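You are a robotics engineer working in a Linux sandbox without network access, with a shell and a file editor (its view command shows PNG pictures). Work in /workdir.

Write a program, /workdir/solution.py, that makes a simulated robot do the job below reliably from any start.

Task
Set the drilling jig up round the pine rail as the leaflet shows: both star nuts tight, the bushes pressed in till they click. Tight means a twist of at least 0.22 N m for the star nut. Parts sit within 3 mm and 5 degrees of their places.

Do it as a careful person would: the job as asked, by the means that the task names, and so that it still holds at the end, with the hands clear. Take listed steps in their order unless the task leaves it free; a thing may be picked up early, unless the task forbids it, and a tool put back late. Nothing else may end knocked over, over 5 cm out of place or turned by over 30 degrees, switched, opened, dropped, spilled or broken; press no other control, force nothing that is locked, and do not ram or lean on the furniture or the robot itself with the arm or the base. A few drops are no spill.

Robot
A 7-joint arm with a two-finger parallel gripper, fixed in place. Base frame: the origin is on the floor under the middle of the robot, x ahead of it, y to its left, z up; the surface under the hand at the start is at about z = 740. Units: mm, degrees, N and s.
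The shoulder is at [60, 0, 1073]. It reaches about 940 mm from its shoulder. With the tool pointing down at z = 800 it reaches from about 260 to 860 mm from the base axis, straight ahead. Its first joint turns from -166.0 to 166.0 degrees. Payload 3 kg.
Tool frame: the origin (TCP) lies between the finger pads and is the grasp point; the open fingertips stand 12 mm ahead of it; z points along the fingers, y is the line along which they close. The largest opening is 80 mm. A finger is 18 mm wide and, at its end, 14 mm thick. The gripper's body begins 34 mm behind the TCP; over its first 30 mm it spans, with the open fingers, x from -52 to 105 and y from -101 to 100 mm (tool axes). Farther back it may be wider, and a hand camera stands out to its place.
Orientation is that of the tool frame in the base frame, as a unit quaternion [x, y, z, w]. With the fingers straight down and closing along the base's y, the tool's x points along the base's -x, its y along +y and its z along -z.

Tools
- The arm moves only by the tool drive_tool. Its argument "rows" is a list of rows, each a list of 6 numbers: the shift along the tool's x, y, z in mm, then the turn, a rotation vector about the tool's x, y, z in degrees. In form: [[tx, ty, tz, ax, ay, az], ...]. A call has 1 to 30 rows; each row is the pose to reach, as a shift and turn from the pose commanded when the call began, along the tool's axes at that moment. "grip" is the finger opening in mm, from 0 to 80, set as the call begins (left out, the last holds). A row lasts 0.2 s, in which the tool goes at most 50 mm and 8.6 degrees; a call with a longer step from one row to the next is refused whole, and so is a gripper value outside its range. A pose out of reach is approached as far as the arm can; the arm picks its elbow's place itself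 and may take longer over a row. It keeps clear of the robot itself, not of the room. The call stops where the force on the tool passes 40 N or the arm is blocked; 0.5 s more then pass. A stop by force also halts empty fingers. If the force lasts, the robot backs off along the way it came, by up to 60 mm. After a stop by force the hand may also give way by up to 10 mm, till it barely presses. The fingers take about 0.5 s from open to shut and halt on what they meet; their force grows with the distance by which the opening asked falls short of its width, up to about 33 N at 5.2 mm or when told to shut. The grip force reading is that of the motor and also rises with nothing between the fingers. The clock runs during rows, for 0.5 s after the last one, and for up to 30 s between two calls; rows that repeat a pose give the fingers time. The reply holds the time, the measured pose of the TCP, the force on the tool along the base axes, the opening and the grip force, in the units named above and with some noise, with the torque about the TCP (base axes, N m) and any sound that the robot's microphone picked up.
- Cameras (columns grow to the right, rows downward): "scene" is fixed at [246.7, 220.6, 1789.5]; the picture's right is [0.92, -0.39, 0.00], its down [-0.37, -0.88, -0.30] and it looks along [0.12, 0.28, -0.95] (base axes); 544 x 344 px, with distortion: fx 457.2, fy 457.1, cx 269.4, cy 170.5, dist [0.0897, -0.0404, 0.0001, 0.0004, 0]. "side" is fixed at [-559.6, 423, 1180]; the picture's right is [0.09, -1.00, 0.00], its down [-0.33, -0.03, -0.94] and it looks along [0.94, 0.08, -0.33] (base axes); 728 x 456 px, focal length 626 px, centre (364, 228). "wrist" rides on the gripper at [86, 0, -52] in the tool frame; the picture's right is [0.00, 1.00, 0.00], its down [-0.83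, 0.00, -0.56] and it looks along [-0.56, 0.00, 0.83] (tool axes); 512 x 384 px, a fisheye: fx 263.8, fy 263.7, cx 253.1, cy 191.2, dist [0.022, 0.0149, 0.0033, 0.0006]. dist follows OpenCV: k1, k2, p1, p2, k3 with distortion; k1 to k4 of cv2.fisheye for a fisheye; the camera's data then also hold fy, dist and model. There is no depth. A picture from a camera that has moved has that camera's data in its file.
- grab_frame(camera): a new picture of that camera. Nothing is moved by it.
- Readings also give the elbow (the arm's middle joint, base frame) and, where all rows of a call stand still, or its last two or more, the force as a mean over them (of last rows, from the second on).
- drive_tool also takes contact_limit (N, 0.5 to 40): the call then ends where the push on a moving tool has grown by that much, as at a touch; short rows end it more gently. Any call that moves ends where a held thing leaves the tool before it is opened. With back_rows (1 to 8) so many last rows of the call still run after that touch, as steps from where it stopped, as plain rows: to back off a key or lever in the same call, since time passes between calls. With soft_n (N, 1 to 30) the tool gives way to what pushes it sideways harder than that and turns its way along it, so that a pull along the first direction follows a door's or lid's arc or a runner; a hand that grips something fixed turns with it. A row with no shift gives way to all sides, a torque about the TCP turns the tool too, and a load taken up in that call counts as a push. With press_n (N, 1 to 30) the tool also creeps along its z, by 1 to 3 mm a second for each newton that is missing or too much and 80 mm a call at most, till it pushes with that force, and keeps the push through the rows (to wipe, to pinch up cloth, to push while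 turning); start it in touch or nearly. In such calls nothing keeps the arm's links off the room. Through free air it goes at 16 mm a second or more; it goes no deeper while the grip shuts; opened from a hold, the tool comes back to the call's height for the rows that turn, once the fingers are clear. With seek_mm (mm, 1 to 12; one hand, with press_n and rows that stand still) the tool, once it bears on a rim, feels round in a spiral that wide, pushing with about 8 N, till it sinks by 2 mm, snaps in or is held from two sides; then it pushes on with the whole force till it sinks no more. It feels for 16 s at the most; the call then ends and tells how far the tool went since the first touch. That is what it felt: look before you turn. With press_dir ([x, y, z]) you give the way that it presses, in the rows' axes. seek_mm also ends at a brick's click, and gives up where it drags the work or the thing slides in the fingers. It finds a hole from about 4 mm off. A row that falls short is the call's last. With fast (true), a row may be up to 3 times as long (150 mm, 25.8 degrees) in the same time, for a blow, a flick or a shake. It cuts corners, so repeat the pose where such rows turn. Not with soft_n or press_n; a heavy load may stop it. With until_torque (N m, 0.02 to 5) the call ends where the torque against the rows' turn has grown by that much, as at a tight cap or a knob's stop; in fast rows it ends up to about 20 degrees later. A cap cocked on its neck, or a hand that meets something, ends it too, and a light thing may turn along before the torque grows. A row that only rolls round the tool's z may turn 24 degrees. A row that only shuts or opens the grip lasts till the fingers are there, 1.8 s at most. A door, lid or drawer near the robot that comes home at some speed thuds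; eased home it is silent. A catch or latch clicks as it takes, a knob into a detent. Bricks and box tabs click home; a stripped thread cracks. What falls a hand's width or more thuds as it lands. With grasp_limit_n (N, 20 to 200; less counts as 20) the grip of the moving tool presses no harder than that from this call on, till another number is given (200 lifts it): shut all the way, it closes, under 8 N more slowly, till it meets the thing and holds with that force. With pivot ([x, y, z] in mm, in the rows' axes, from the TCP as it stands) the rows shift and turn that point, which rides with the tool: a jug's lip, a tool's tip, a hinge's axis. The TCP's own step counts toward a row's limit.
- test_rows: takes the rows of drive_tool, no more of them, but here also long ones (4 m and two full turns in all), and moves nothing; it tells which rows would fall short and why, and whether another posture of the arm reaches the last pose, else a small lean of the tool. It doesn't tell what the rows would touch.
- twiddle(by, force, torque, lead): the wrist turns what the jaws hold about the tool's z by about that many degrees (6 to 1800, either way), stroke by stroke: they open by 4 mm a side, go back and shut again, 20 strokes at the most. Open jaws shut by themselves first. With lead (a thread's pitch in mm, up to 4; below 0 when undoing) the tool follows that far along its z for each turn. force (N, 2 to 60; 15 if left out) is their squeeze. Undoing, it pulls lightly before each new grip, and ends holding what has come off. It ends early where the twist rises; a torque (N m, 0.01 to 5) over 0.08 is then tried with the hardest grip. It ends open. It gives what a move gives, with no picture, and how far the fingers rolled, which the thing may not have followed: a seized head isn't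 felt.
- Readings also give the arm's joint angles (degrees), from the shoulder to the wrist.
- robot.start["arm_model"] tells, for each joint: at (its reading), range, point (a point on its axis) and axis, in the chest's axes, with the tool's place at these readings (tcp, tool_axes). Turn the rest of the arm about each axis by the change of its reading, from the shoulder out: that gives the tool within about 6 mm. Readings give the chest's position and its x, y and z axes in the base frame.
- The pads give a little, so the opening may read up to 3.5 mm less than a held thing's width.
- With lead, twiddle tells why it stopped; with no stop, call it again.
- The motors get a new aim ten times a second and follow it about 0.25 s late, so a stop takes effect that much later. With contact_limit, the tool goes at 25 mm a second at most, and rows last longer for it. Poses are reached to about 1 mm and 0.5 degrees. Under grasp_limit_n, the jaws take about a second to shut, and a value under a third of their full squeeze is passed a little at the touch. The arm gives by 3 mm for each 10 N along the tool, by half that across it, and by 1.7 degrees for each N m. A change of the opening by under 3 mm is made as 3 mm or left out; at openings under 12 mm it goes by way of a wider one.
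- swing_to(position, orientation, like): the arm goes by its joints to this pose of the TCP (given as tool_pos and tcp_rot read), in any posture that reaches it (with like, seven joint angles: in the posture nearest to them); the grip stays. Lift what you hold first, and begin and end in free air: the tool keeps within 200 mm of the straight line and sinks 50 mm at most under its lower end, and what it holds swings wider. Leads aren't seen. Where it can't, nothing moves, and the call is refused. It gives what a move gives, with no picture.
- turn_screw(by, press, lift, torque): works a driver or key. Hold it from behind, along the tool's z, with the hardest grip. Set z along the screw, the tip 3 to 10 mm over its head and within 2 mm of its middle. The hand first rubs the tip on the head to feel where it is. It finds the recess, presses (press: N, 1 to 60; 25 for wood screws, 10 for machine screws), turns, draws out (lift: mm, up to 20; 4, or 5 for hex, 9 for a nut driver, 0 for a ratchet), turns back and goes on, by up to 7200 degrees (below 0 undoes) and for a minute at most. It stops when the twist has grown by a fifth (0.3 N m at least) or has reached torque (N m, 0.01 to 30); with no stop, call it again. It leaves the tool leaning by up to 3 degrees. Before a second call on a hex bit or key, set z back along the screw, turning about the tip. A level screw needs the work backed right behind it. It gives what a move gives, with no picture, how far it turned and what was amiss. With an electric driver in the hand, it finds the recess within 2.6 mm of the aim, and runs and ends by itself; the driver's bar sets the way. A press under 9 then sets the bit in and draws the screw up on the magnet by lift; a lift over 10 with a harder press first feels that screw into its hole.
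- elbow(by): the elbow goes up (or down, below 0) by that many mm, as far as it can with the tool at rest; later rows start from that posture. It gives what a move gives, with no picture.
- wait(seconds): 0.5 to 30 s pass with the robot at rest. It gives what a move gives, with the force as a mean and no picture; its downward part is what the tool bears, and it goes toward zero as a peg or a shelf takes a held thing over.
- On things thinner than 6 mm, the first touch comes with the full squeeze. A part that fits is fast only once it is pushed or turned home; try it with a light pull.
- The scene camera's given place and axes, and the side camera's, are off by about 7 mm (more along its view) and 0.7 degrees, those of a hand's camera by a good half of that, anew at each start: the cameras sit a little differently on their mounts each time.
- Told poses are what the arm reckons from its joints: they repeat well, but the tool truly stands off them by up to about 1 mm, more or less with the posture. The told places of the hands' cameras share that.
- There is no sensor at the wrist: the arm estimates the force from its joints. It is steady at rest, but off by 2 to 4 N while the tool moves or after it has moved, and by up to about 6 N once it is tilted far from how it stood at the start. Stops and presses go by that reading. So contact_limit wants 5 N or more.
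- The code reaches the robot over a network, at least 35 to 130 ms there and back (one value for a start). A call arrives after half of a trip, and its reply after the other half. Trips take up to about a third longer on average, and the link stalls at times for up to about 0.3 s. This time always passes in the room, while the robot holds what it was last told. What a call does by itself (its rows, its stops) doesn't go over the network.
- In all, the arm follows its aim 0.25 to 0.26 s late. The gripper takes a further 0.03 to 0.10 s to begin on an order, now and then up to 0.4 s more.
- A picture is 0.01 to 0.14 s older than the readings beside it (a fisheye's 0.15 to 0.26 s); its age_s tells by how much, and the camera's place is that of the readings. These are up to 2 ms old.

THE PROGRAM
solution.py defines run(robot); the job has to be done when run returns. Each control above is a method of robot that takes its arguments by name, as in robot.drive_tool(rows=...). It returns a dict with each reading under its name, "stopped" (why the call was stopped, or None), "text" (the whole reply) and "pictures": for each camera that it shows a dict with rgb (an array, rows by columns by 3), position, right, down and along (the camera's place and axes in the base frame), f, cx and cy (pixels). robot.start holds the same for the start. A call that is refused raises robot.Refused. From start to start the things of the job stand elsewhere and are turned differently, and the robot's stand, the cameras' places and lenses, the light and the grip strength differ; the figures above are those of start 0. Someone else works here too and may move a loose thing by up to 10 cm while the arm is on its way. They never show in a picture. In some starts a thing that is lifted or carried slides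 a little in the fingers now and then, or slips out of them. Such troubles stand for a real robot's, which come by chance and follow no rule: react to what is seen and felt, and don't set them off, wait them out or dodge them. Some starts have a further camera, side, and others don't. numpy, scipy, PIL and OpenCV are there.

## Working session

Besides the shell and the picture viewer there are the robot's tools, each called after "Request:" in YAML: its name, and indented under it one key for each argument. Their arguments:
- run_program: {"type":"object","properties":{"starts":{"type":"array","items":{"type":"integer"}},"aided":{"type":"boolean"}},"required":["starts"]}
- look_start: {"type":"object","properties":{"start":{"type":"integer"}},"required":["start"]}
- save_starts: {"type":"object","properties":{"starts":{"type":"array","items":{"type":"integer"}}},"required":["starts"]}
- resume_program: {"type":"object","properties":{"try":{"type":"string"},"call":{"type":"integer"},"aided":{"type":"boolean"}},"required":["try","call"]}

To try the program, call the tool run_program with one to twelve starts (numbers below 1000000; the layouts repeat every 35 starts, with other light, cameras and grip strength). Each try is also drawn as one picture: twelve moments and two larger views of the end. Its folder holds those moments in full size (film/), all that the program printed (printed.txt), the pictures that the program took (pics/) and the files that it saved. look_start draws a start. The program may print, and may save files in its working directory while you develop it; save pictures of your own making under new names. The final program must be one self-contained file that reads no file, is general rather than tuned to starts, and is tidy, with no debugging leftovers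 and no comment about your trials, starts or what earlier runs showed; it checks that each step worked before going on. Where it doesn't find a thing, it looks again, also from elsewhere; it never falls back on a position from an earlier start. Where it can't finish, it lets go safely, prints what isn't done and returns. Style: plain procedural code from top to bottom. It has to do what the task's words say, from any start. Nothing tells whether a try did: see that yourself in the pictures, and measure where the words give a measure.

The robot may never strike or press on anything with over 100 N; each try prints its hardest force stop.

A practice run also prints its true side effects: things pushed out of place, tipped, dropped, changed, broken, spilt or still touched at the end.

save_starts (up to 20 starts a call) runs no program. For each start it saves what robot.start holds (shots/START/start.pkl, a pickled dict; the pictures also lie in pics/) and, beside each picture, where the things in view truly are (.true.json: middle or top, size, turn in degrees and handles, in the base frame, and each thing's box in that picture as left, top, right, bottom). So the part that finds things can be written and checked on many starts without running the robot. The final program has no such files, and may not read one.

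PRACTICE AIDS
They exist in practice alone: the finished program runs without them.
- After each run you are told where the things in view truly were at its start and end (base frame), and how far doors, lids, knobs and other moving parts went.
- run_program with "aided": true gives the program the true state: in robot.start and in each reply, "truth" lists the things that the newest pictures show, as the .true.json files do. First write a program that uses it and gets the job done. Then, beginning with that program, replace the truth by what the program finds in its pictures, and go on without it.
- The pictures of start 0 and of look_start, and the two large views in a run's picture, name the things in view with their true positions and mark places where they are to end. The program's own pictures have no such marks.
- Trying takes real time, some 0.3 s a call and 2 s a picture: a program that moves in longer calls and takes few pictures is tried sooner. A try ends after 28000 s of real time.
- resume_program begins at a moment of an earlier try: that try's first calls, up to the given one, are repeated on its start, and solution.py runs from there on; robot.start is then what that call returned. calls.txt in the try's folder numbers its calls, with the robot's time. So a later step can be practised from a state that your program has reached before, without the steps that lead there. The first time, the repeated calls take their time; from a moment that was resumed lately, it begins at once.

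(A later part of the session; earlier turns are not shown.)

```bash
cd /workdir && cat src/g_survey.py src/h_plan.py
```

```text
# ---------------------------------------------------------------- finding the jig, the leaflet and the parts

SURVEY = [(-290, -200), (-290, 30), (0, 30), (280, 30), (280, -200), (0, -200)]
CLOSE_UPS = [((0, -120, 180), 90, 0), ((-110, 0, 180), 10, 0), ((0, -20, 210), 90, -28),
             ((110, 0, 180), 170, 0), ((30, 110, 180), 250, 0)]
FINGER_PADS = [slab(0, s * 44.9, 18, 9, -5.8, 8.8) for s in SIDES]  # as they show at the widest opening
WORK_HALF_LENGTH = 510.0  # the jig's parts are laid out within this distance of its middle


def camera_stance(world, place, heading, lean):
    """The stance that puts the camera at a place."""
    stance = np.array([0, 0, 0, heading, lean, 0.0])
    stance[:3] = place - carry(hand_pose(stance), world['mount'][:3, 3])
    return stance


def look_from(world, place, heading, leans):
    """A view from high up, looking as steeply down as the arm can."""
    stances = [camera_stance(world, place, heading, lean) for lean in leans]
    glide(world, [next((stance for stance in stances if posture(world, stance) is not None), stances[-1])], grip=80)
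    tidy_elbow(world)
    return look(world)


def find_base(world):
    """Looks round the table for the jig's base, first where the room's camera aims, and reckons from it."""
    scene = carry(world['origin'], [world['robot'].start['pictures']['scene'][key] for key in ('position', 'along')])
    aim = on_level(scene[0], scene[0] + scene[1] - world['origin'][:3, 3], 0)
    first = float(np.clip(azimuth(world, aim), -100, 100))
    for direction in [d for d in first + np.array([0, -25, 25, 60, 100, -60, -100, -140, 140]) if abs(d) < 150]:
        ahead = bearing(world['chest'][:3, 0])
        now = wrap(azimuth(world, here(world)) - ahead)
        arc = np.radians(ahead + np.linspace(now, direction, 2 + int(abs(direction - now) / 40))[1:])
        glide(world, [np.r_[world['shoulder'][:2] + 430 * np.array([np.cos(a), np.sin(a)]), 340, np.degrees(a), -15, 0]
                      for a in arc], grip=80)
        tidy_elbow(world)
        rebase(world, pose((*world['shoulder'][:2], 0), (0, 0, ahead + direction - 90)) @ pose((0, 580, 0)))
        view = look(world)
        colours, shown = from_above(world, view, log_colours(view))
        world['table'] = np.median(colours[shown & np.all(np.abs(GROUND) < (330, 200), axis=2)], axis=0)
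        grey, shown = from_above(world, view, colour_masks(world, view)['grey'], DECK)
        score, frame = best_rectangle(shown * (2.0 * grey - 1), 300, 130, range(-88, 90, 3))
        if score > 0.65:
            rebase(world, frame)
            return True
    return False


def place_camera(world, views):
    """Finds where the camera sits on the hand, from where the open fingers show in all its pictures."""
    image = np.median([view['image'] for view in views], axis=0).astype(np.float32)
    still = dict(views[0], image=image, tool=np.eye(4))
    fits = []
    for start in itertools.product(range(-12, 13, 3), repeat=3):
        sight = (still, FINGER_PADS, lambda numbers: pose(-numbers - start), [])
        numbers, share = fit_edges(world, [sight], [4, 4, 4], [4, 3, 2])
        fits.append((share - 0.004 * np.linalg.norm(numbers + start), numbers + start))
    world['mount'] = pose(best_of(fits)) @ world['mount']


def calibrate(world, far, near):
    """Fits the base's pose and the camera's mount to views from all round. Tells how well they then agree."""
    place_camera(world, far + near)
    share = 0.0
    for views, shape, play, reaches in ((far, BASE[:1], (0.01, 0.01), [14, 10, 7, 5, 3]),
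                                        (far + near, BASE[:1], (0.1, 0.5), [12, 8, 5, 3, 2]),
                                        (near, BASE, (3, 0.5), [3, 3, 2, 2, 2, 2])):
        def seen_shift(numbers, view):
            camera = camera_of(world, view)
            return camera @ inverse(pose(numbers[:3], numbers[3:6])) @ inverse(camera)
        sights = [(view, shape, lambda n, view=view: seen_shift(n, view) @ pose(n[6:9], (0, 0, n[9])), hand_cover(view))
                  for view in views]
        if shape is BASE:
            sights += [(view, FINGER_PADS, lambda n, view=view: seen_shift(n, view) @ view['tool'], [])
                       for view in views]
        spread = np.r_[np.repeat(play, 3), 8, 8, 3, 2]
        numbers, share = fit_edges(world, sights, spread, reaches, 2 if shape is BASE else 4)
        world['mount'] = world['mount'] @ pose(numbers[:3], numbers[3:6])
        rebase(world, pose(numbers[6:9], (0, 0, numbers[9])), far + near)
    return share


def table_edge(profile, steps):
    """The first place, going out along a profile of tints, where the table gives way to the floor."""
    profile = median_filter(np.maximum(profile, -0.005), 41, mode='nearest')
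    rise = profile[4:] - profile[:-4]
    found = np.nonzero((rise > 0.025) & (np.abs(steps[2:-2]) > 200))[0]
    return steps[2 + found[0] + rise[found[0]:found[0] + 5].argmax()] if len(found) else steps[-1]


def chart_table(world, views):
    """Takes the table's colour, and maps its top, where that is bare, and where the jig's parts may lie."""
    x, y = GROUND[..., 0], GROUND[..., 1]
    around = (np.abs(x) < 400) & (np.abs(y + 50) < 220) & ((np.abs(x) > 200) | (y < -100))
    layers = [from_above(world, view, log_colours(view)) for view in views]
    world['table'] = np.median(np.vstack([colours[shown & around] for colours, shown in layers]), axis=0)
    tint = np.min([np.where(shown, (colours - world['table']) @ COOL, 1) for colours, shown in layers], axis=0)
    across = np.median(tint[(y[:, 0] > -280) & (y[:, 0] < -80)], axis=0)
    along = np.median(tint[:, np.abs(x[0]) < 400], axis=1)
    left, right = (table_edge(across[s * x[0] > 0][::s], x[0][s * x[0] > 0][::s]) for s in SIDES)
    front = table_edge(along[y[:, 0] < 0][::-1], y[:, 0][y[:, 0] < 0][::-1])
    world['top'] = ((x > left + 8) & (x < right - 8) & (y > front + 8)).astype(np.uint8)
    bare = np.zeros_like(world['top'])
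    for view in views:
        mask, shown = from_above(world, view, cv2.erode(colour_masks(world, view)['table'], disc(1)))
        bare |= mask & shown
    world['bare'] = cv2.morphologyEx(bare, cv2.MORPH_CLOSE, disc(1))
    world['ours'] = world['top'] & ((np.abs(x) < WORK_HALF_LENGTH) | (cv2.erode(world['bare'], disc(5)) > 0))


def find_leaflet(world, views):
    """The leaflet's pose, from the table that it hides and the edges of its paper."""
    behind = world['top'] * (GROUND[..., 1] > 160) * (GROUND[..., 1] < 400)
    foot = best_rectangle((1 - 2.0 * world['bare']) * behind, LEAFLET_WIDTH, 80, range(-24, 25, 2))[1]
    papers = []
    for view in views:
        cool = np.clip((log_colours(view) - world['table']) @ COOL, -0.01, 0.08)
        papers.append(dict(view, image=np.dstack([600 * cool] * 3).astype(np.float32), grain=3))
    fits = []
    for aside in (0, -24, 24):
        def placing(numbers):
            turned = foot @ pose((aside + numbers[0], numbers[1] - 38, 0), (0, 0, numbers[2]))
            return turned @ pose(turn=(-LEAFLET_LEAN, 0, 0))
        sights = [(view, LEAFLET_FACE, placing, hand_cover(view)) for view in papers]
        numbers, share = fit_edges(world, sights, [15, 8, 3], [12, 8, 5, 3, 2, 2], 5)
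        fits.append((share, placing(numbers)))
    return best_of(fits)


def survey(world):
    """Views of the whole table round the jig."""
    glide(world, [np.r_[here(world)[:2], max(here(world)[2], 250), here(world)[3:]]])
    return [look_from(world, (x, y, 330), 90, (-22, -12, 0, 10)) for x, y in SURVEY]


def take_stock(world):
    """Measures the jig, the camera's mount, the leaflet and the loose parts. Tells whether that worked."""
    if not find_base(world):
        return False
    far = survey(world)
    near = [look_from(world, place, heading, (lean, 0)) for place, heading, lean in CLOSE_UPS]
    if calibrate(world, far, near) < 0.6:
        return False
    chart_table(world, far)
    world['fixed'] = [(BASE[:1], np.eye(4), 'deck'), (BASE[1:] + TABS, np.eye(4), 'grey'),
                      (RACKS, np.eye(4), 'table'), (LEAFLET, find_leaflet(world, far), 'print')]
    for view in far + near:
        take_in(world, view)
    return True


# ---------------------------------------------------------------- planning the hand's way

HOUSING = [slab(0, 0, 48, 202, -66, -44), slab(0, 0, 70, 206, -130, -62), slab(-32, 0, 44, 38, -75, -35),
           slab(58, 0, 80, 38, -85, -48), slab(92, 0, 30, 38, -95, -58)]
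LEANS = (0, 10, -10, 20, -20, 30, -30, 35, -38, -45)
HOVER = 60.0
EASY_REACH = 745.0  # within this distance of the shoulder the fingers can point straight down
RAIL_GRIP = 31.0  # the rail is held this far from its middle, so that the fingers pass between the stops


def hand_points(opening):
    """Points all over the hand, in the tool's frame."""
    clouds = []
    for piece in finger_shape(opening) + HOUSING:
        low, high = np.r_[piece['at'] - piece['half'], piece['low']], np.r_[piece['at'] + piece['half'], piece['high']]
        step = 4.5 if piece['high'] > -30 else 8
        grid = np.stack(np.meshgrid(*[np.linspace(a, b, 2 + int((b - a) / step)) for a, b in zip(low, high)]), -1)
        clouds.append(grid[np.any((grid == low) | (grid == high), axis=-1)])
    return np.vstack(clouds)


def clearance(heights, points):
    return clearances(heights, points).min()


def reachable(world, stance, heights):
    """Whether the arm reaches a stance with its wrist clear of everything."""
    angles = posture(world, stance)
    if angles is None:
        return False
    _, joints, axes = arm_chain(world, angles)
    spine = joints[5] + np.outer(np.linspace(-50, 110, 5), axes[5])
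    belly = np.array([(0, 0, -58), (40, 0, -42), (-40, 0, -42), (0, 40, -42), (0, -40, -42)])
    return clearance(heights, (spine[:, None] + belly).reshape(-1, 3)) > 3


def unexplained(world, heights):
    """A map of where the table has not been seen bare, though nothing is known to stand there."""
    return (cv2.erode(1 - world['bare'], disc(2)) > 0) & (cv2.dilate(heights, disc(12))[::CELL, ::CELL] == 0)


def holds(thing):
    """The ways to close the fingers on a part: heading, roll, width, grasp point, its slack, and if it fits so."""
    kind, frame = thing['kind'], thing['pose']
    part, upright = PARTS[kind], frame[2, 2] > 0.97
    point = carry(frame, (0, 0, part['hold'] if upright else part['waist']))
    if not upright:
        point[2] = max(point[2], lowest(kind, frame) + 15)
    if kind in ROUND and abs(frame[2, 2]) > 0.97:
        for heading in bearing(frame[:3, 0]) + np.arange(0, 360, 60 if kind == 'nut' else 15):
            yield heading, 0, SIZE[kind][1], point, 5, upright
        return
    across = unit(np.cross(frame[:3, 2], (0, 0, 1))) if kind in ROUND else frame[:3, 0]
    for k, closing in enumerate((across, np.cross(frame[:3, 2], across), frame[:3, 2])):
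        if abs(closing[2]) > 0.45 or SIZE[kind][k] > 60 or (kind in ROUND and k == 1):
            continue
        centred = point + closing * (closing @ (place_of(thing) - point))
        if upright:
            slack = 2.1 if kind in ('pad', 'plate') else 4.5
        else:
            top = point[2] if kind in ROUND and k == 0 else carry(frame, POINTS[kind])[:, 2].max()
            slack = max(top - centred[2] + (7 if kind in ROUND and k == 0 else 2), 2.1)
        for side in SIDES:
            heading, roll = bearing(side * closing) - 90, np.degrees(np.arcsin(side * closing[2]))
            back = -pose(turn=(0, 0, heading))[:3, 0]
            back = unit(frame[:3, 0] * (frame[:3, 0] @ back)) if kind in LONG else back
            fitting = {'rail': RAIL_GRIP}.get(kind, 0)
            for shift in {'rail': (RAIL_GRIP, 0, -30, 60, -60), 'plate': (0, 30, -30), 'pad': (0, 7, -7)}.get(kind, (0,)):
                for extra in (0, 2, -2, 4, -4, 7, -7) if kind in LONG else (0,):
                    direct = upright and k == 1 and shift == fitting
                    yield heading, roll + extra, SIZE[kind][k], centred + shift * back, slack, direct


def righting(kind, held):
    """The lean of the hand at which a held part stands the right way up, as far as a lean can do that."""
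    up = held[:3, 2]
    lean = np.degrees(np.arctan2(-up[0], -up[2]))
    return lean if kind in HEADED else wrap(lean, 180)


def rest_lean(kind, held, lean):
    """The lean to put a held part down with, and how many more regrasps it will need after that."""
    wanted = righting(kind, held)
    best = np.clip(wanted, min(LEANS), max(LEANS) - 3)
    if abs(held[1, 2]) < 0.5 and abs(wanted - best) < 20:
        return best, 0
    if abs(held[1, 2]) < 0.5 and abs(wrap(wanted - lean)) > 135:
        best = max((min(LEANS), max(LEANS) - 3), key=lambda end: abs(end - lean))
        return (best, 1) if abs(best - lean) > 65 else (lean, 2)
    return np.clip(lean, min(LEANS), max(LEANS) - 3), 1


def plan_grasp(world, thing):
    """The handiest grasp of a part that the arm reaches and that touches nothing else."""
    kind = thing['kind']
    heights = relief(solids(world))
    others = relief(solids(world, thing))
    charts = {margin: np.maximum(heights, cv2.dilate(others, disc(margin))) for margin in (2, 7)}
    unknown = unexplained(world, heights)
    poses = [thing['pose']]
    if kind in ROUND and kind not in HEADED and thing['pose'][2, 2] < 0.97:
        poses.append(nudged(kind, thing['pose'], 0, 180 * thing['pose'][:3, 0]))
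    options = []
    for frame in poses:
        for heading, roll, width, point, slack, direct in holds(dict(thing, pose=frame)):
            for lean in LEANS:
                stance = np.r_[point, heading, lean, roll]
                held = inverse(hand_pose(stance)) @ frame
                cost = (0.8 * abs(lean) * (frame[2, 2] > 0.97) + 9 * np.degrees(np.arccos(min(1, np.abs(held[1, :3]).max())))
                        * (kind not in ROUND) + 0.3 * np.linalg.norm((point - place_of(thing))[:2])
                        + 0.05 * abs(twist(world, stance) - 30) + 0.1 * min(abs(wrap(heading - here(world)[3])), 30))
                if not (direct and lean == 0):
                    put, regrasps = rest_lean(kind, held, lean)
                    cost += 100 + 80 * regrasps + abs(righting(kind, held) - put) * (regrasps == 0)
                    cost += 0.5 * abs(lean) * (regrasps > 0)
                for margin, spare in ((7, 18), (2, 10), (2, 7)):
                    options.append({'cost': cost + 3 * (18 - spare), 'stance': stance, 'pose': frame, 'margin': margin,
                                    'opening': min(80, round(width + spare)), 'width': width, 'slack': slack, 'direct': direct and lean == 0})
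    hands = {opening: hand_points(opening) for opening in {option['opening'] for option in options}}
    best = None
    for option in sorted(options, key=lambda option: option['cost']):
        if best and option['cost'] > best['cost']:
            break
        points = carry(hand_pose(option['stance']), hands[option['opening']])
        rise = max(0.0, 1 - clearance(charts[option['margin']], points))
        option['cost'] += 4 * rise + 150 * read_map(unknown, points, CELL).mean()
        option['stance'] = raised(option['stance'], rise)
        if rise < option['slack'] and (not best or option['cost'] < best['cost']) \
                and reachable(world, option['stance'], charts[7]):
            best = option
    return best


def rest_stances(world, lean):
    """The stances that put the held part down on bare table within easy reach, the handiest first."""
    kind, held = world['held']['kind'], world['held']['pose']
    heights = cv2.dilate(relief(solids(world)), disc(10))
    crowded = cv2.dilate(heights[::CELL, ::CELL], disc(6)) > 0
    free = (cv2.erode(world['bare'] & world['top'], disc(9), borderValue=0) > 0) & ~crowded
    hand = hand_points(world['opening'] + 16)
    spots = GROUND[::5, ::5][free[::5, ::5] & (radius(world, GROUND[::5, ::5]) < EASY_REACH)]
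    costs = np.abs(radius(world, spots) - 660) + 0.4 * np.linalg.norm(spots - here(world)[:2], axis=1)
    costs += 0.5 * np.maximum(spots[:, 1] - 100, 0) + np.maximum(np.abs(spots[:, 0]) - 360, 0)
    turns = (90, 60, 120, -90) if abs(held[1, 2]) > 0.7 else (0, 180, 30, -30, 150, 60, -60, 90, -90)
    for (least, most), turn in itertools.product(((0, 250), (250, np.inf)), turns):
        taken = []
        for place in [spots[k] for k in np.argsort(costs) if least <= costs[k] < most]:
            stance = np.r_[place, 0, azimuth(world, place) + turn, lean, 0]
            part, points = carry(hand_pose(stance) @ held, POINTS[kind]), carry(hand_pose(stance), hand)
            stance[2] = max(-part[:, 2].min(), 1 - points[:, 2].min())
            if all(np.linalg.norm(place - other) > 70 for other in taken) and read_map(free, part, CELL).all() \
                    and clearance(heights, points + (0, 0, stance[2])) > 0.5 and reachable(world, stance, heights):
                taken.append(place)
                yield stance


def plan_rest(world, lean):
    """A stance that puts the held part down where the next grasp of it will do the most good, or None."""
    held, options = world['held'], []
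    for stance in itertools.islice(rest_stances(world, lean), 12):
        frame = hand_pose(stance) @ held['pose']
        thing = {'kind': held['kind'], 'pose': pose((0, 0, -lowest(held['kind'], frame))) @ frame}
        grasp = plan_grasp(dict(world, loose=world['loose'] + [thing]), thing)
        if grasp and grasp['cost'] < (40 if abs(frame[2, 2]) > 0.9 else 175):
            return stance
        options.append((-grasp['cost'] if grasp else -np.inf, stance))
    return best_of(options)


def plan_slide(world, thing):
    """A stance with the shut fingertips on a part, and a shift that slides the part to where it can be gripped."""
    heights = relief(solids(world, thing))
    walls, unknown = cv2.dilate(heights, disc(4)), unexplained(world, relief(solids(world)))
    outline, hand = carry(thing['pose'], POINTS[thing['kind']]), hand_points(0)
    top = np.r_[place_of(thing)[:2], outline[:, 2].max()]
    outward = azimuth(world, top)
    for distance, turn in itertools.product((45, 75, 110), (0, 30, -30, 60, -60, 90, -90, 135, -135, 180)):
        shift = -distance * pose(turn=(0, 0, outward + turn))[:3, 0]
        way = np.linspace(0, 1, 9)[:, None, None] * shift
        swept = (outline + way[2:]).reshape(-1, 3)
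        moved = dict(thing, pose=pose(shift) @ thing['pose'])
        after = dict(world, loose=[moved if other is thing else other for other in world['loose']])
        if clearance(heights, swept) < -1.5 or read_map(unknown | (world['top'] == 0), swept, CELL).mean() > 0.02 \
                or plan_grasp(after, moved) is None:
            continue
        for lean, heading in itertools.product((0, 10, 20, 30, 38), outward + np.array([0, 25, -25, 55, -55, 90, -90])):
            stance = np.r_[0, 0, 0, heading, lean, 0.0]
            points = carry(hand_pose(stance), hand)
            stance[:3] = top - points[points[:, 2] < points[:, 2].min() + 0.5].mean(0)
            if clearance(walls, (points + stance[:3] + way).reshape(-1, 3)) > 3 \
                    and reachable(world, stance, walls) and reachable(world, stance + np.r_[shift, 0, 0, 0], walls):
                return stance, shift
    return None


def travel(world, goal, grip=None):
    """Takes the hand, and what it holds, over all that stands in the way to a stance."""
    start = here(world)
    heights = cv2.dilate(relief(solids(world)), disc(12))
    points = hand_points(max(world['opening'], grip or 0))[::2]
    if world['held']:
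        points = np.vstack([points, carry(world['held']['pose'], POINTS[world['held']['kind']])])
    routes = []
    for level in (0, 100, 120, 150, 190, 240, 300):
        ends = [raised(stance, max(0, level - stance[2])) for stance in (start, goal)]
        between = np.r_[(start[:2] + goal[:2]) * (0.35, 0) + (0, -60), max(ends[0][2], ends[1][2]), 120, 0, 0]
        routes += [(level, ends), (level + 75, [ends[0], between, ends[1]])]
    for _, route in sorted(routes, key=lambda item: item[0]):
        rows = [row for a, b in zip(route, route[1:]) for row in leg(world, a, b, 15)]
        if all(clearance(heights, carry(hand_pose(row), points)) > 12 for row in rows) \
                and all(reachable(world, row, heights) for row in rows[3:-2:5]):
            break
    route = [stance for stance, last in zip(route + [goal], [start] + route) if np.abs(stance - last).max() > 0.5]
    arrived = glide(world, route or [goal], **({} if grip is None else {'grip': grip}))
    if not world['reading']['stopped']:
        tidy_elbow(world)
        arrived = arrived or glide(world, [goal])
    return arrived
```

```bash
cd /workdir && cat src/i_work.py; cat dev/tail.py; cat dev/q9.py
```

```text
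# ---------------------------------------------------------------- handling the parts

# What is fitted, in the leaflet's order: the part, its seat and the heading of the hand there.
STEPS = ([('pad', (s * PAD_X, 0, DECK), 90) for s in SIDES] + [('stop', (x, y, DECK), 90) for x, y in STOP_PLACES]
         + [('sleeve', (s * STUD_X, 0, DECK), 90) for s in SIDES] + [('rail', (0, 0, 28), 180), ('plate', (0, 0, 48), 180)]
         + [('nut', (s * STUD_X, 0, 58), 90) for s in SIDES] + [('bush', (s * BUSH_X, 0, 49), 90 - s * 90) for s in SIDES])
PROUD = {'nut': 7.5, 'bush': 1.5}  # how far these stand over their seats before they are screwed down or pressed in
LOWEST_BY_STUD = STUD_TOP - 34 + 1.2  # the least height of the tool with its body over a stud
RING = [(0, 0)] + [(reach * np.cos(angle), reach * np.sin(angle))
                   for reach in (1.1, 2.1) for angle in np.radians([45, 225, 135, 315, 90, 270, 0, 180])]
TRIES = {'pad': RING, 'rail': [(0, 0), (1.3, 0), (-1.3, 0), (2.6, 0), (-2.6, 0)]}  # offsets to feel for a seat at


def holding(world):
    """Whether the part is still between the fingers."""
    held = world['held']
    if held and not (abs(world['opening'] - held['width']) < 4.5 and 'left' not in (world['reading']['stopped'] or '')):
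        print('The', held['kind'], 'has slipped out of the fingers.')
        world['lost'], world['held'] = here(world)[:2], None
        world['dropped'].add(held['kind'])
        note(world, world['robot'].wait(seconds=2))
        rise_clear(world)
    return world['held'] is not None


def rise_clear(world, rise=HOVER):
    glide(world, [raised(here(world), rise)], pace=15)


def let_go(world, spare=10):
    """Opens the fingers and takes the hand up. The part is then counted as loose where it was left."""
    held, world['held'] = world['held'], None
    thing = {'kind': held['kind'], 'pose': world['tool'] @ held['pose'], 'score': 0.7, 'shown': 1, 'distance': 300}
    stand(world, 3, grip=min(80, world['opening'] + spare))
    rise_clear(world)
    world['loose'].append(thing)
    world['lost'] = here(world)[:2]
    return thing


def measure_hold(world, wide, askew=0.0):
    """Fits the held part's pose in the fingers to a new picture. Tells whether the part was made out."""
    held = world['held']
    kind, view = held['kind'], look(world)
    part, eye = PARTS[kind], camera_of(world, view)[:3, 3]
    box = box_round(world, view, kind, view['tool'] @ held['pose'], 40)
    pixels, points, sight = patch_of(world, view, box, solids(world), blends(part['colour']))
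    blob = (colour_masks(world, view)[part['colour']][pixels] > 0) & (sight > 0)
    centre = middle(kind, held['pose']) * (0, 1, 1)
    starts = [(0, 0, 0)]
    if wide:
        alongs = range(-12, 13, 4) if kind in LONG else (-5, 0, 5)
        starts = list(itertools.product(alongs, [0], (-8, 0, 8))) + [(0, 4, 0), (0, -4, 0)]
    fits = []
    for spread, (along, deeper, pitch) in [(0.12, (0, 0, 0))] + [(1, start) for start in starts]:
        def placing(numbers):
            shift, turn = numbers[:3] + (along, 0, deeper), numbers[3:] + (0, pitch, 0)
            return view['tool'] @ pose(centre + shift, turn) @ pose(-centre) @ held['pose']
        numbers, share = fit_edges(world, [(view, part['shape'], placing, hand_cover(view))],
                                   [3, 0.3, 3 * spread, 0.3 + askew, 6 * spread, 0.3 + askew], [8, 8, 5, 3, 2, 2], 1.0)
        filled = overlap(kind, placing(numbers), eye, points, sight * 1e4, blob)[0] * (kind != 'sleeve')
        fits.append((share + 0.8 * filled + 0.06 * (spread < 1), (share, placing(numbers))))
    share, frame = best_of(fits)
    held['pose'] = inverse(view['tool']) @ frame
    return share > 0.42


def squared(kind, held):
    """A held part's pose once the flat pads have turned it square to them."""
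    closing = held[1, :3] * (np.abs(held[1, :3]) == np.abs(held[1, :3]).max())
    if kind in ROUND and closing[2] == 0:
        closing = held[1, :3] * (1, 1, 0)
    return nudged(kind, held, 0, np.degrees(np.cross(held[:3, :3] @ unit(closing), (0, 1, 0))))


def pick_up(world, thing):
    """Looks at a part from just over it, grips it and lifts it. Returns the grasp, or None."""
    kind, colour, looked = thing['kind'], PARTS[thing['kind']]['colour'], False
    for _ in range(5):
        grasp = plan_grasp(world, thing)
        if grasp is None:
            return None
        stance, hover = grasp['stance'], raised(grasp['stance'], HOVER)
        if looked and gap(world, hand_pose(hover)) < 16:
            break
        travel(world, hover, grasp['opening'])
        view = look(world)
        near = [other for other in take_in(world, view)
                if other['kind'] == kind and np.linalg.norm(place_of(other) - place_of(thing)) < 130]
        if any(other is thing for other in world['loose']) \
                and part_in_sight(world, view, kind, thing['pose'], solids(world, thing), blends(colour)) < 0.7:
            near.append(thing)
        if not near:
            forget(world, thing)
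            world['lost'] = place_of(thing)[:2]
            return None
        thing, looked = min(near, key=lambda other: np.linalg.norm(place_of(other) - place_of(thing))), True
    else:
        return None
    glide(world, [raised(stance, 40)], pace=15, grip=grasp['opening'])
    forget(world, thing)
    world.update(lost=place_of(thing)[:2], recent=[])
    if not glide(world, [stance], pace=5, contact_limit=8) and here(world)[2] > stance[2] + 2:
        rise_clear(world)
        return None
    stand(world, 4, grip=0)
    held = inverse(world['tool']) @ grasp['pose']
    if abs(held[2, 2]) > 0.7 and kind in ROUND:
        held = held @ pose(turn=(0, 0, bearing(inverse(held)[:3, :3] @ (-1, 0, 0))))
    elif grasp['direct'] and held[0, 0] > 0:
        held = held @ pose(turn=(0, 0, 180))
    held[1, 3] -= middle(kind, held)[1]
    world['held'] = {'kind': kind, 'pose': held, 'width': world['opening']}
    askew = np.linalg.norm(turn_of(inverse(held) @ squared(kind, held)))
    if abs(world['opening'] - grasp['width']) > 5 or not measure_hold(world, False, askew):
        forget(world, let_go(world, grasp['opening'] - world['opening'] + 8))
        return None
    world['held']['pose'] = squared(kind, world['held']['pose'])
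    rise_clear(world, 30)
    return grasp if holding(world) else None


def put_down(world, lean):
    """Puts the held part on bare table, turning it toward upright."""
    kind = world['held']['kind']
    stance = plan_rest(world, rest_lean(kind, world['held']['pose'], lean)[0])
    if stance is None:
        stance = plan_rest(world, lean)
    if stance is None:
        stance = raised(here(world), -lowest(kind, world['tool'] @ world['held']['pose']))
    travel(world, raised(stance, 35))
    if holding(world):
        glide(world, [raised(stance, -0.5)], pace=4, contact_limit=6)
    if holding(world):
        let_go(world, 16)


def seat_stance(world, seat, aside=(0, 0)):
    """The stance that brings the held part on to its seat."""
    kind, place, heading = seat
    frame = pose(np.add(place, (*aside, PROUD.get(kind, 0))), (0, 0, heading))
    return stance_of(frame @ inverse(world['held']['pose']))


def hook_in(world, stance):
    """Dips the rail's far edge in front of the two stops, lays it against them, and swings the near edge in."""
    edge = pose((0, SIZE['rail'][1] / 2, 28))
    way = [pose((0, aside, rise)) @ edge @ pose(turn=(-roll, 0, 0)) @ inverse(edge) @ hand_pose(stance)
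           for aside, rise, roll in ((-3, 21, 10), (-3, 11, 10), (1.3, 11, 10), (2, 10.5, 0), (0, 9, 0))]
    glide(world, [stance_of(tool) for tool in way], pace=4, contact_limit=20)


def insert(world, seat):
    """Takes the held part over its seat and lowers it on to it, feeling for the way in. Tells whether it went in."""
    kind = seat[0]
    above = PARTS[kind]['rise'] + 5
    arrived = travel(world, raised(seat_stance(world, seat), above + 5))
    if not (holding(world) and arrived and measure_hold(world, True)):
        return False
    for aside in TRIES.get(kind, RING[:3]):
        stance = seat_stance(world, seat, np.mean(world['felt'][-3:] or [(0, 0)], axis=0) + aside)
        slid = stance[:3] - seat[1] - (RAIL_GRIP * (kind == 'rail'), 0, PROUD.get(kind, 0) + PARTS[kind]['hold'])
        if abs(stance[4]) > (4 if kind == 'nut' else 12) or abs(slid[2]) > 5 \
                or np.linalg.norm(slid[:2]) > (6 if kind == 'rail' else 12):
            return False
        if not glide(world, [raised(stance, above)], pace=6, contact_limit=15):
            holding(world)
            return False
        if kind == 'rail':
            hook_in(world, stance)
        end = raised(stance, max(-1.0, LOWEST_BY_STUD - stance[2]) if kind == 'pad' else -1.0)
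        glide(world, [end], pace=3, contact_limit=6)
        if holding(world) and kind not in ('pad', 'rail') and here(world)[2] > stance[2] + 1.5:
            stand(world, press_n=10, seek_mm=2.5, press_dir=[float(value) for value in -world['tool'][2, :3]])
        if not holding(world):
            return False
        if here(world)[2] < max(end[2] + 1.2, stance[2] + (2.2 if kind in PROUD else 1.6)):
            if kind != 'rail':
                world['felt'].append(np.clip((here(world) - seat_stance(world, seat))[:2], -2, 2))
            return True
        glide(world, [np.r_[here(world)[:2], stance[2] + above, stance[3:]]], pace=6)
        if not holding(world) or not measure_hold(world, True):
            return False
    return False


def tighten(world, seat):
    """Spins a nut down its stud, then turns it on till the twist is well over what the leaflet asks."""
    robot, level = world['robot'], seat[1][2] + PARTS['nut']['hold']
    for _ in range(7):
        if not note(world, robot.twiddle(by=1800, torque=0.3, lead=1.25))['stopped']:
            tidy_elbow(world)
            continue
        heading = min(here(world)[3] + np.arange(0, 360, 60), key=lambda heading: abs(wrap(heading - seat[2] - 30)))
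        glide(world, [np.r_[seat[1][:2], level, heading, 0, 0]], grip=56)
        width = stand(world, 4, grip=0)['gripper_width']
        twists, forced = [], False
        while width > 30 and len(twists) < 50 and not forced and not (len(twists) > 11 and np.mean(twists[-8:]) > 0.4):
            reply = note(world, robot.drive_tool(rows=[[0, 0, 0, 0, 0, 1.0]] * 2))
            twists.append(reply['torque'][2])
            forced = len(twists) > 8 and reply['gripper_width'] > width + 0.7
        stand(world, 3, grip=56)
        if width < 30 or (len(twists) < 50 and np.mean(twists[-8:]) > 0.25):
            return width > 30
    return False


def press_home(world, seat):
    """Presses a bush in with the shut fingertips till it clicks."""
    top = np.r_[np.add(seat[1], (0, 0, SIZE['bush'][2] + 12)), seat[2], 0, 0]
    for _ in range(3):
        if 'snap' in world['heard'] or 'click' in world['heard']:
            return True
        glide(world, [raised(top, 20)], pace=15, grip=0)
        glide(world, [raised(top, -3)], pace=3, contact_limit=6)
        pressed = 0.0
        while pressed < 24 and not ('snap' in world['heard'] or 'click' in world['heard']):
            step = 2.0 if world['reading']['ft_force'][2] < 16 else 1.0
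            pressed += step
            if note(world, world['robot'].drive_tool(rows=[[0, 0, step, 0, 0, 0]] * 2))['stopped']:
                break
        glide(world, [raised(top, 40)], pace=10)
    return 'snap' in world['heard'] or 'click' in world['heard']


def seated(world, seat, proud=0.0):
    """Looks at a seat. Returns the pose of the part that is on it or near it, if any, and whether it is home."""
    kind, place, heading = seat
    frame = pose(np.add(place, (0, 0, proud)), (0, 0, heading))
    travel(world, np.r_[np.add(place, (0, 0, PARTS[kind]['hold'] + HOVER)), heading, 0, 0], 70)
    view, known = look(world), solids(dict(world, loose=[]))
    fits = []
    for rise, yaw in [(rise, yaw) for rise in (0, 4, 8) for yaw in ((0, 20, 40) if kind == 'nut' else (0,))]:
        def placing(numbers):
            return nudged(kind, frame, numbers[:3] + (0, 0, rise), numbers[3:] + (0, 0, yaw))
        numbers, share = fit_edges(world, [(view, PARTS[kind]['shape'], placing, covers_of(view, known))],
                                      [0.6, 0.6, 3, 1, 1, 10 if kind == 'nut' else 2], [5, 3, 2, 2])
        fits.append((share + 0.05 * (rise == 0), placing(numbers)))
    share, found = max(fits, key=lambda fit: fit[0])
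    colour = colour_share(world, view, kind, found, known)
    if share < 0.5 or (colour is not None and colour < 0.35):
        return None, False
    miss = middle(kind, found) - middle(kind, frame)
    return found, (np.linalg.norm(miss[:2]) < 2.4 and abs(miss[2]) < (4 if kind == 'sleeve' else 2)
                   and found[2, 2] > np.cos(np.radians(4)))


def search(world, kind):
    """Looks for the parts of a kind: round the place where one was last, over the table, then round the jig."""
    spots = [((x, y, 330), 90, (-22, -12, 0, 10)) for x, y in SURVEY]
    spots += [(place, heading, (lean, 0)) for place, heading, lean in CLOSE_UPS]
    if 'lost' in world:
        place = world.pop('lost')
        spots[:0] = [(np.r_[place - 80 * pose(turn=(0, 0, heading))[:2, 0], 230], heading, (-15, 0, 15))
                     for heading in (90, 170, 10)]
    for place, heading, leans in spots:
        stances = [camera_stance(world, place, heading, lean) for lean in leans]
        stance = next((stance for stance in stances if reachable(world, stance, relief(solids(world)))), None)
        if stance is not None:
            travel(world, stance, 80)
            take_in(world, look(world))
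        sure = [thing for thing in candidates(world, kind) if thing['score'] > 0.8
                and (len(world['recent']) > 2 or not by_jig(thing, 70))]
        if len(sure) >= missing(world, kind):
            return
    world['dropped'].add(kind)


def choose(world, things):
    """Of these loose parts, the one that is easiest to take, or None where none can be taken."""
    plans = [(plan_grasp(world, thing), thing) for thing in things]
    costs = [(plan['cost'] + 0.05 * np.linalg.norm(place_of(thing) - here(world)[:3]), thing)
             for plan, thing in plans if plan]
    return min(costs, key=lambda item: item[0])[1] if costs else None


def make_room(world, things):
    """Moves aside a loose part that keeps the fingers from one of these. Tells whether there was one."""
    for thing in things:
        near = [other for other in world['loose'] if other is not thing
                and np.linalg.norm(place_of(other) - place_of(thing)) < 130 + SIZE[other['kind']][0] / 2]
        rests = [[part for part in world['loose'] if part is not other] for other in near]
        other = choose(world, [other for other, rest in zip(near, rests) if plan_grasp(dict(world, loose=rest), thing)])
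        if other is not None:
            grasp = pick_up(world, other)
            if grasp is not None:
                put_down(world, grasp['stance'][4])
            return True
    return False


def slide_free(world, things):
    """Slides one of these parts, with the fingertips, to where it can be gripped. Tells whether that was tried."""
    for thing in things:
        plan = plan_slide(world, thing)
        if plan is None:
            continue
        travel(world, raised(plan[0], HOVER), 70)
        take_in(world, look(world))
        thing = next((other for other in world['loose'] if same_part(other, thing)), None)
        plan = thing and plan_slide(world, thing)
        if plan:
            stance, shift = plan
            world['recent'] = []
            travel(world, raised(stance, 15), 0)
            if not glide(world, [raised(stance, -7)], pace=3, contact_limit=6):
                glide(world, [np.r_[stance[:2] + shift[:2], here(world)[2] - 2, stance[3:]]], pace=5)
                thing.update(pose=pose(shift) @ thing['pose'], score=0.7, distance=300)
            rise_clear(world)
        return True
    return False


def fetch(world, kind):
    """Takes up a loose part of a kind, clearing the way to it if need be. Returns the grasp, or None."""
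    if len(candidates(world, kind)) < missing(world, kind):
        search(world, kind)
    things = candidates(world, kind)[:missing(world, kind)]
    things = [thing for thing in things if by_jig(thing, -5)] or things
    thing = choose(world, things)
    if thing is not None:
        return pick_up(world, thing)
    if not make_room(world, things) and not slide_free(world, things):
        world['loose'] = [other for other in world['loose'] if other['kind'] != kind]
        world['patience'] -= 4
    return None


def fit_part(world, seat):
    """Does one step of the leaflet for one seat, trying again after mishaps. Tells whether it is done."""
    kind, world['patience'] = seat[0], 20
    while world['patience'] > 0:
        world['patience'] -= 1
        grasp = fetch(world, kind)
        if grasp is None:
            continue
        world['heard'] = ''
        placed = grasp['direct'] and insert(world, seat)
        if not placed and world['held']:
            put_down(world, grasp['stance'][4])
            continue
        if not placed and np.linalg.norm(world['lost'] - seat[1][:2]) > 45:
            continue
        done = kind != 'nut' or (placed and tighten(world, seat))
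        if placed:
            forget(world, let_go(world))
        if kind == 'bush':
            done = seated(world, seat, PROUD[kind])[1] and press_home(world, seat)
        found, home = seated(world, seat)
        if done and home:
            world['fitted'].append({'kind': kind, 'pose': found})
            world['loose'] = [thing for thing in world['loose'] if not same_part(thing, world['fitted'][-1])]
            world['dropped'].discard(kind)
            world.pop('lost', None)
            return True
        world['dropped'].add(kind)
        if found is not None:
            world['loose'].append({'kind': kind, 'pose': found, 'score': 0.9, 'shown': 1, 'distance': 150})
    return False


def run(robot):
    world = begin(robot)
    left = list(STEPS)
    try:
        if take_stock(world) or take_stock(world):
            while left and fit_part(world, left[0]):
                left.pop(0)
        else:
            print('The jig was not found.')
    except robot.Refused as refusal:
        print('The robot refused a move:', refusal)
    if world['held']:
        put_down(world, here(world)[4])
    glide(world, [raised(here(world), max(0, 220 - here(world)[2]))], grip=80)
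    print('Not done: ' + ', '.join(seat[0] for seat in left) + '.' if left else 'The jig is set up.')


# ================= development tail
import pickle, time as _time, traceback as _tb
_run = run
def _show(t): return f"{t['kind']}{place_of(t).round(1).tolist()} up{t['pose'][2,2]:.2f} yaw{bearing(t['pose'][:3,0]):.0f} s{t.get('score',0):.2f}"
_LOG = []
_OUT = []
def _say(*a):
    _OUT.append(' '.join(str(x) for x in a))
def _wrap(name, after):
    f = globals()[name]
    def g(world, *a, **k):
        pre = dict(held=world['held'] and dict(world['held']))
        r = f(world, *a, **k)
        s = after(world, a, r, pre)
        if s is not None: _say(f"[{len(_LOG)} {world['reading']['time']:.0f}s] {name}:", s)
        return r
    globals()[name] = g
def _r(x, n=1): return np.round(np.array(x, float), n).tolist()
def _hold(w, a, r, pre):
    h0, h1 = pre['held']['pose'], w['held']['pose']; k = w['held']['kind']
    return f"{r} d{_r(middle(k,h1)-middle(k,h0))} turn{_r(turn_of(h1@inverse(h0)))} open {w['opening']}"
_wrap('calibrate', lambda w, a, r, p: f"share {r:.2f} mount {_r(w['mount'][:3,3])} z0 {inverse(w['origin'])[2,3]:.1f}")
_wrap('find_leaflet', lambda w, a, r, p: f"{_r(r[:2,3],0)} {bearing(r[:3,0]):.0f}")
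_wrap('take_stock', lambda w, a, r, p: f"{r} " + '; '.join(_show(t) for t in w['loose']))
_wrap('measure_hold', _hold)
_wrap('pick_up', lambda w, a, r, p: _show(a[0]) + (' FAILED' if r is None else f" -> {_r(r['stance'])} direct={r['direct']} m{r['margin']} cost {r['cost']:.0f}"))
_wrap('put_down', lambda w, a, r, p: f"{_r(here(w))}")
_wrap('insert', lambda w, a, r, p: f"{r} " + (f"off {_r(here(w)-seat_stance(w,a[0]))}" if w['held'] else 'LOST'))
_wrap('tighten', lambda w, a, r, p: f"{r} {_r(here(w))}")
_wrap('make_room', lambda w, a, r, p: f"{r}")
_wrap('slide_free', lambda w, a, r, p: f"{r} {_r(here(w))}")
_wrap('hook_in', lambda w, a, r, p: f"{_r(here(w)-a[0])} F{w['reading']['ft_force']} {w['reading']['stopped']}")
_wrap('press_home', lambda w, a, r, p: f"{r}")
_wrap('search', lambda w, a, r, p: '; '.join(_show(t) for t in w['loose'] if t['kind'] == a[0]))
_wrap('seated', lambda w, a, r, p: f"{a[0][0]} {r[1]} " + ('NONE' if r[0] is None else f"{_r(r[0][:3,3]-a[0][1])} tilt {np.degrees(np.arccos(min(1,r[0][2,2]))):.1f}"))
_wrap('travel', lambda w, a, r, p: None if r else f"SHORT of {_r(a[0])} at {_r(here(w))}")
_INJECT = globals().get('_INJECT', 0)
if _INJECT:
    _insert, _seen = insert, set()
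    def insert(world, seat):
        rng = world.setdefault('rng', np.random.default_rng(int(abs(world['robot'].start['tool_pos'][1]) * 10) + _INJECT))
        if seat not in _seen and seat[0] in _KINDS:
            _seen.add(seat)
            at = np.array([rng.uniform(-140, 140), rng.uniform(-60, 80)]) * ((0.4, 1) if seat[0] in LONG else (1, 1))
            travel(world, np.r_[at, rng.uniform(100, 120) + 15 * (seat[0] in HEADED), seat[2] + rng.uniform(-25, 25), 0, 0])
            if holding(world):
                stand(world, 2, grip=min(80, world['opening'] + 7)); _say(f'[{len(_LOG)}] inject {seat[0]} at {_r(here(world), 0)}')
                holding(world); return False
        return _insert(world, seat)
class _Robot:
    def __init__(s, robot): s.r = robot; s.start = robot.start; s.Refused = robot.Refused
    def __getattr__(s, name):
        def call(**k):
            r = getattr(s.r, name)(**k)
            _LOG.append((name, k, r))
            st = r.get('stopped')
            if (st and 'as much as was asked' not in st and 'twist at' not in st) or r.get('heard'): _say(f"[{len(_LOG)}]   {name} {(st or '')[:90]} {r.get('heard') or ''}")
            return r
        return call
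def run(robot):
    t0 = _time.process_time()
    if _INJECT: globals()['_KINDS'] = _GROUPS[int(abs(robot.start['tool_pos'][1]) * 10) % len(_GROUPS)]
    try: _run(_Robot(robot))
    except Exception: _say(_tb.format_exc()); print('CRASH')
    finally:
        if type(robot).__name__ != 'Replay':
            pickle.dump((robot.start, _LOG), open('replay.pkl', 'wb'))
            open('trace.txt', 'w').write('\n'.join(_OUT) + f'\ncpu {_time.process_time()-t0:.0f}\n')
exec(open('/workdir/dev/rp.py').read())
np.set_printoptions(suppress=True,linewidth=200)
ims=[]
for run,lo,c,n,k in (('runs/025_start28',139,(137,-34,32),3,'sleeve'),('runs/025_start28',216,(76,-58,32),3,'sleeve'),('runs/025_start23',267,(60,-80,10),3,'plate'),('runs/025_start25',204,(30,84,22),3,'rail'),('runs/025_start22',416,(96,20,30),2,'stop')):
    S,log=snaps(run);L=[s for s in S if s['i']>lo and s['fn'][0]!='seated'][:n];W=L[0]['w']
    for s in L:
        t0=time.time();r=take_in(W,s['view']);print(s['i'],[show(t) for t in r if t['kind']==k and by_jig(t,70)],round(time.time()-t0,1))
        if k=='sleeve':
            v=dict(s['view']);v['image']=v['image']*(1+deck_marks(W,s['view'])[...,None]*np.array([-.3,0,.3],np.float32));ims.append(draw(W,v,[],np.array((c[0]-20,c[1]+20,16)),105,1))
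    t=[t for t in W['loose'] if t['kind']==k and by_jig(t,70)]
    if t:
        g=plan_grasp(W,t[0]);print('  ',g and (g['stance'].round(),round(g['cost'])), None if g else plan_slide(W,t[0]))
tile(ims,6)
```

View /workdir/dev/t.png

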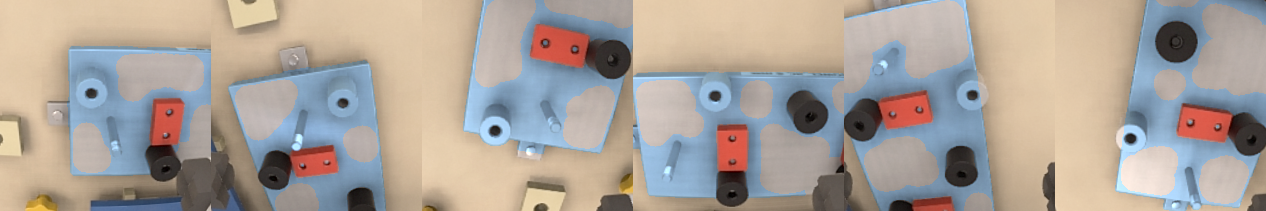

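```bash
cd /workdir && cat dev/ed.py dev/rp.py dev/common.py | head -120
```

```text
def sub(p,a,b,n=1):
    p='/workdir/'+p
    s=open(p).read();assert s.count(a)>=1,(p,a);open(p,'w').write(s.replace(a,b) if n==0 else s.replace(a,b,n))
def cut(p,a,b,new):
    p='/workdir/'+p
    s=open(p).read();i=s.index(a);j=s.index(b,i) if b else len(s);open(p,'w').write(s[:i]+new+s[j:])
exec(open('/workdir/dev/common.py').read())
import copy,os,inspect
class Done(BaseException): pass
class Replay:
    class Refused(Exception): pass
    def __init__(s,start,log): s.start=start;s.log=log;s.i=0
    def __getattr__(s,name):
        def call(**k):
            if s.i>=len(s.log): raise Done()
            n,kk,r=s.log[s.i];s.i+=1
            assert n==name,(s.i,n,name)
            return r
        return call
def snaps(run):
    """state at each look of a logged run, replayed with that run's own code"""
    run=glob.glob(f'/workdir/runs/{run}*')[0] if not os.path.isdir(run) else run
    start,log=pickle.load(open(run+'/replay.pkl','rb'))
    if not os.path.exists(run+'/snaps.pkl'):
        G={'print':lambda *a:None};exec(open(run+'/solution.py').read(),G);R=Replay(start,log);S=[];look0=G['look']
        def look(world):
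            v=look0(world)
            st=inspect.stack(0);fn=[f.function for f in st[1:9] if f.function!='g']
            seat=next((f.frame.f_locals['seat'] for f in st if 'seat' in f.frame.f_locals),None)
            w={k:(x if k in('bare','top','ours','arm','lens','fixed') else copy.deepcopy(x)) for k,x in world.items() if k not in('robot','rays','reading','recent','rng')}
            S.append(dict(i=R.i,fn=fn,seat=seat,w=w));return v
        G['look']=look
        try: G['run'](R)
        except Done: pass
        pickle.dump(S,open(run+'/snaps.pkl','wb'))
    S=pickle.load(open(run+'/snaps.pkl','rb'));rays=None
    for s in S:
        w=s['w'];r=log[s['i']-1][2];p=r['pictures']['wrist']
        if rays is None: rays=pixel_rays(w['lens'],p['rgb'].shape)
        w['rays']=rays;w['reading']=next(l[2] for l in log[s['i']-1::-1]+[(0,0,start)] if 'tool_pos' in l[2]);w['robot']=Fake(start)
        s['view']=make_view(w,p,w['opening'])
    return S,log
_snaps=snaps
def snaps(run):
    S,log=_snaps(run)
    for s in S:
        w=s['w'];w.setdefault('dropped',set())
        if len(w['fixed'])==3: w['fixed']=[(BASE[:1],np.eye(4),'deck'),(BASE[1:]+TABS,np.eye(4),'grey')]+w['fixed'][1:]
    return S,log
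_snaps2=snaps
def snaps(run):
    S,log=_snaps2(run)
    for s in S: s['w'].setdefault('recent',[])
    return S,log
import glob,pickle,sys,time,json
exec(''.join(open(f).read() for f in sorted(glob.glob('/workdir/src/*.py'))))
KN={'rest pad':'pad','round locating stop':'stop','pine rail blank':'rail','spacer sleeve':'sleeve','drill plate':'plate','drill bush':'bush','star nut':'nut'}
class Fake:
    def __init__(s,st): s.start=st
def load(run):
    st,J,log=pickle.load(open(run+'/log.pkl','rb'));W=begin(Fake(st))
    V=[dict(make_view(W,p,r['gripper_width']),tag=t,reading=r) for t,p,r in log]
    return W,W['origin']@J,V
def truth(s):
    th={}
    for c in ('scene','wrist','side'):
        try:
            for t in json.load(open(f'/workdir/shots/{s%35}/pics/000_{c}.true.json'))['things']: th[(t['name'],tuple(t['centre']))]=t
        except FileNotFoundError: pass
    return list(th.values())
def draw(W,view,items,c=None,half=40,z=6,covers=()):
    u=project(W['lens'],carry(inverse(camera_of(W,view)),c)).astype(int) if c is not None else np.array([256,192])
    hw,hh=(half,half) if c is not None else (256,192)
    im=cv2.getRectSubPix(view['image'],(2*hw+1,2*hh+1),(float(u[0]),float(u[1])))
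    g=np.percentile(view['image'],98)
    im=cv2.resize((255*(np.clip(im[:,:,::-1]/g/1.1,0,1))**.75).astype(np.uint8),None,fx=z,fy=z,interpolation=cv2.INTER_CUBIC)
    for sh,F in items:
        X,px,n,o=seen_edges(W,view,sh,F,hand_cover(view) if covers==() else covers,1.5)
        for q,oo in zip(px,o): cv2.circle(im,tuple(((q-u+[hw+.5,hh+.5])*z).astype(int)),1 if z>3 else 0,(0,0,255) if oo else (0,255,0),-1)
    return im
def tile(ims,cols,out='/workdir/dev/t.png'):
    H=max(i.shape[0] for i in ims);Wd=max(i.shape[1] for i in ims);rows=-(-len(ims)//cols)
    M=np.zeros((H*rows,Wd*cols,3),np.uint8)
    for j,im in enumerate(ims): M[(j//cols)*H:(j//cols)*H+im.shape[0],(j%cols)*Wd:(j%cols)*Wd+im.shape[1]]=im
    cv2.imwrite(out,M)
def show(t): return f"{t['kind']}{middle(t['kind'],t['pose']).round(1).tolist()} up{t['pose'][2,2]:.2f} yaw{bearing(t['pose'][:3,0]):.0f} s{t.get('score',0):.2f} v{t.get('shown',0):.2f} d{t.get('distance',0):.0f}"
COL={'red':(0,0,255),'yellow':(0,220,255),'blue':(200,80,0),'black':(90,0,90),'wood':(40,110,190),'grey':(255,255,0),'table':(90,90,90)}
def maskpic(W,v):
    M=colour_masks(W,v);im=np.zeros(v['image'].shape,np.uint8)
    for k in COL: im[M[k]>0]=COL[k]
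    return im
def load8(s):
    run=f'runs/008_start{s}';W,J,V=load(run)
    W['mount'],J0=pickle.load(open(run+'/cal.pkl','rb'));J=W['origin']@J0;rebase(W,J,V)
    W['table'],fx=pickle.load(open(run+'/tab.pkl','rb'));F=fx[2][1]@pose(turn=(-26.5,0,0))
    W['fixed']=fx[:2]+[(LEAFLET,F,'print')]
    return W,J0,V
```

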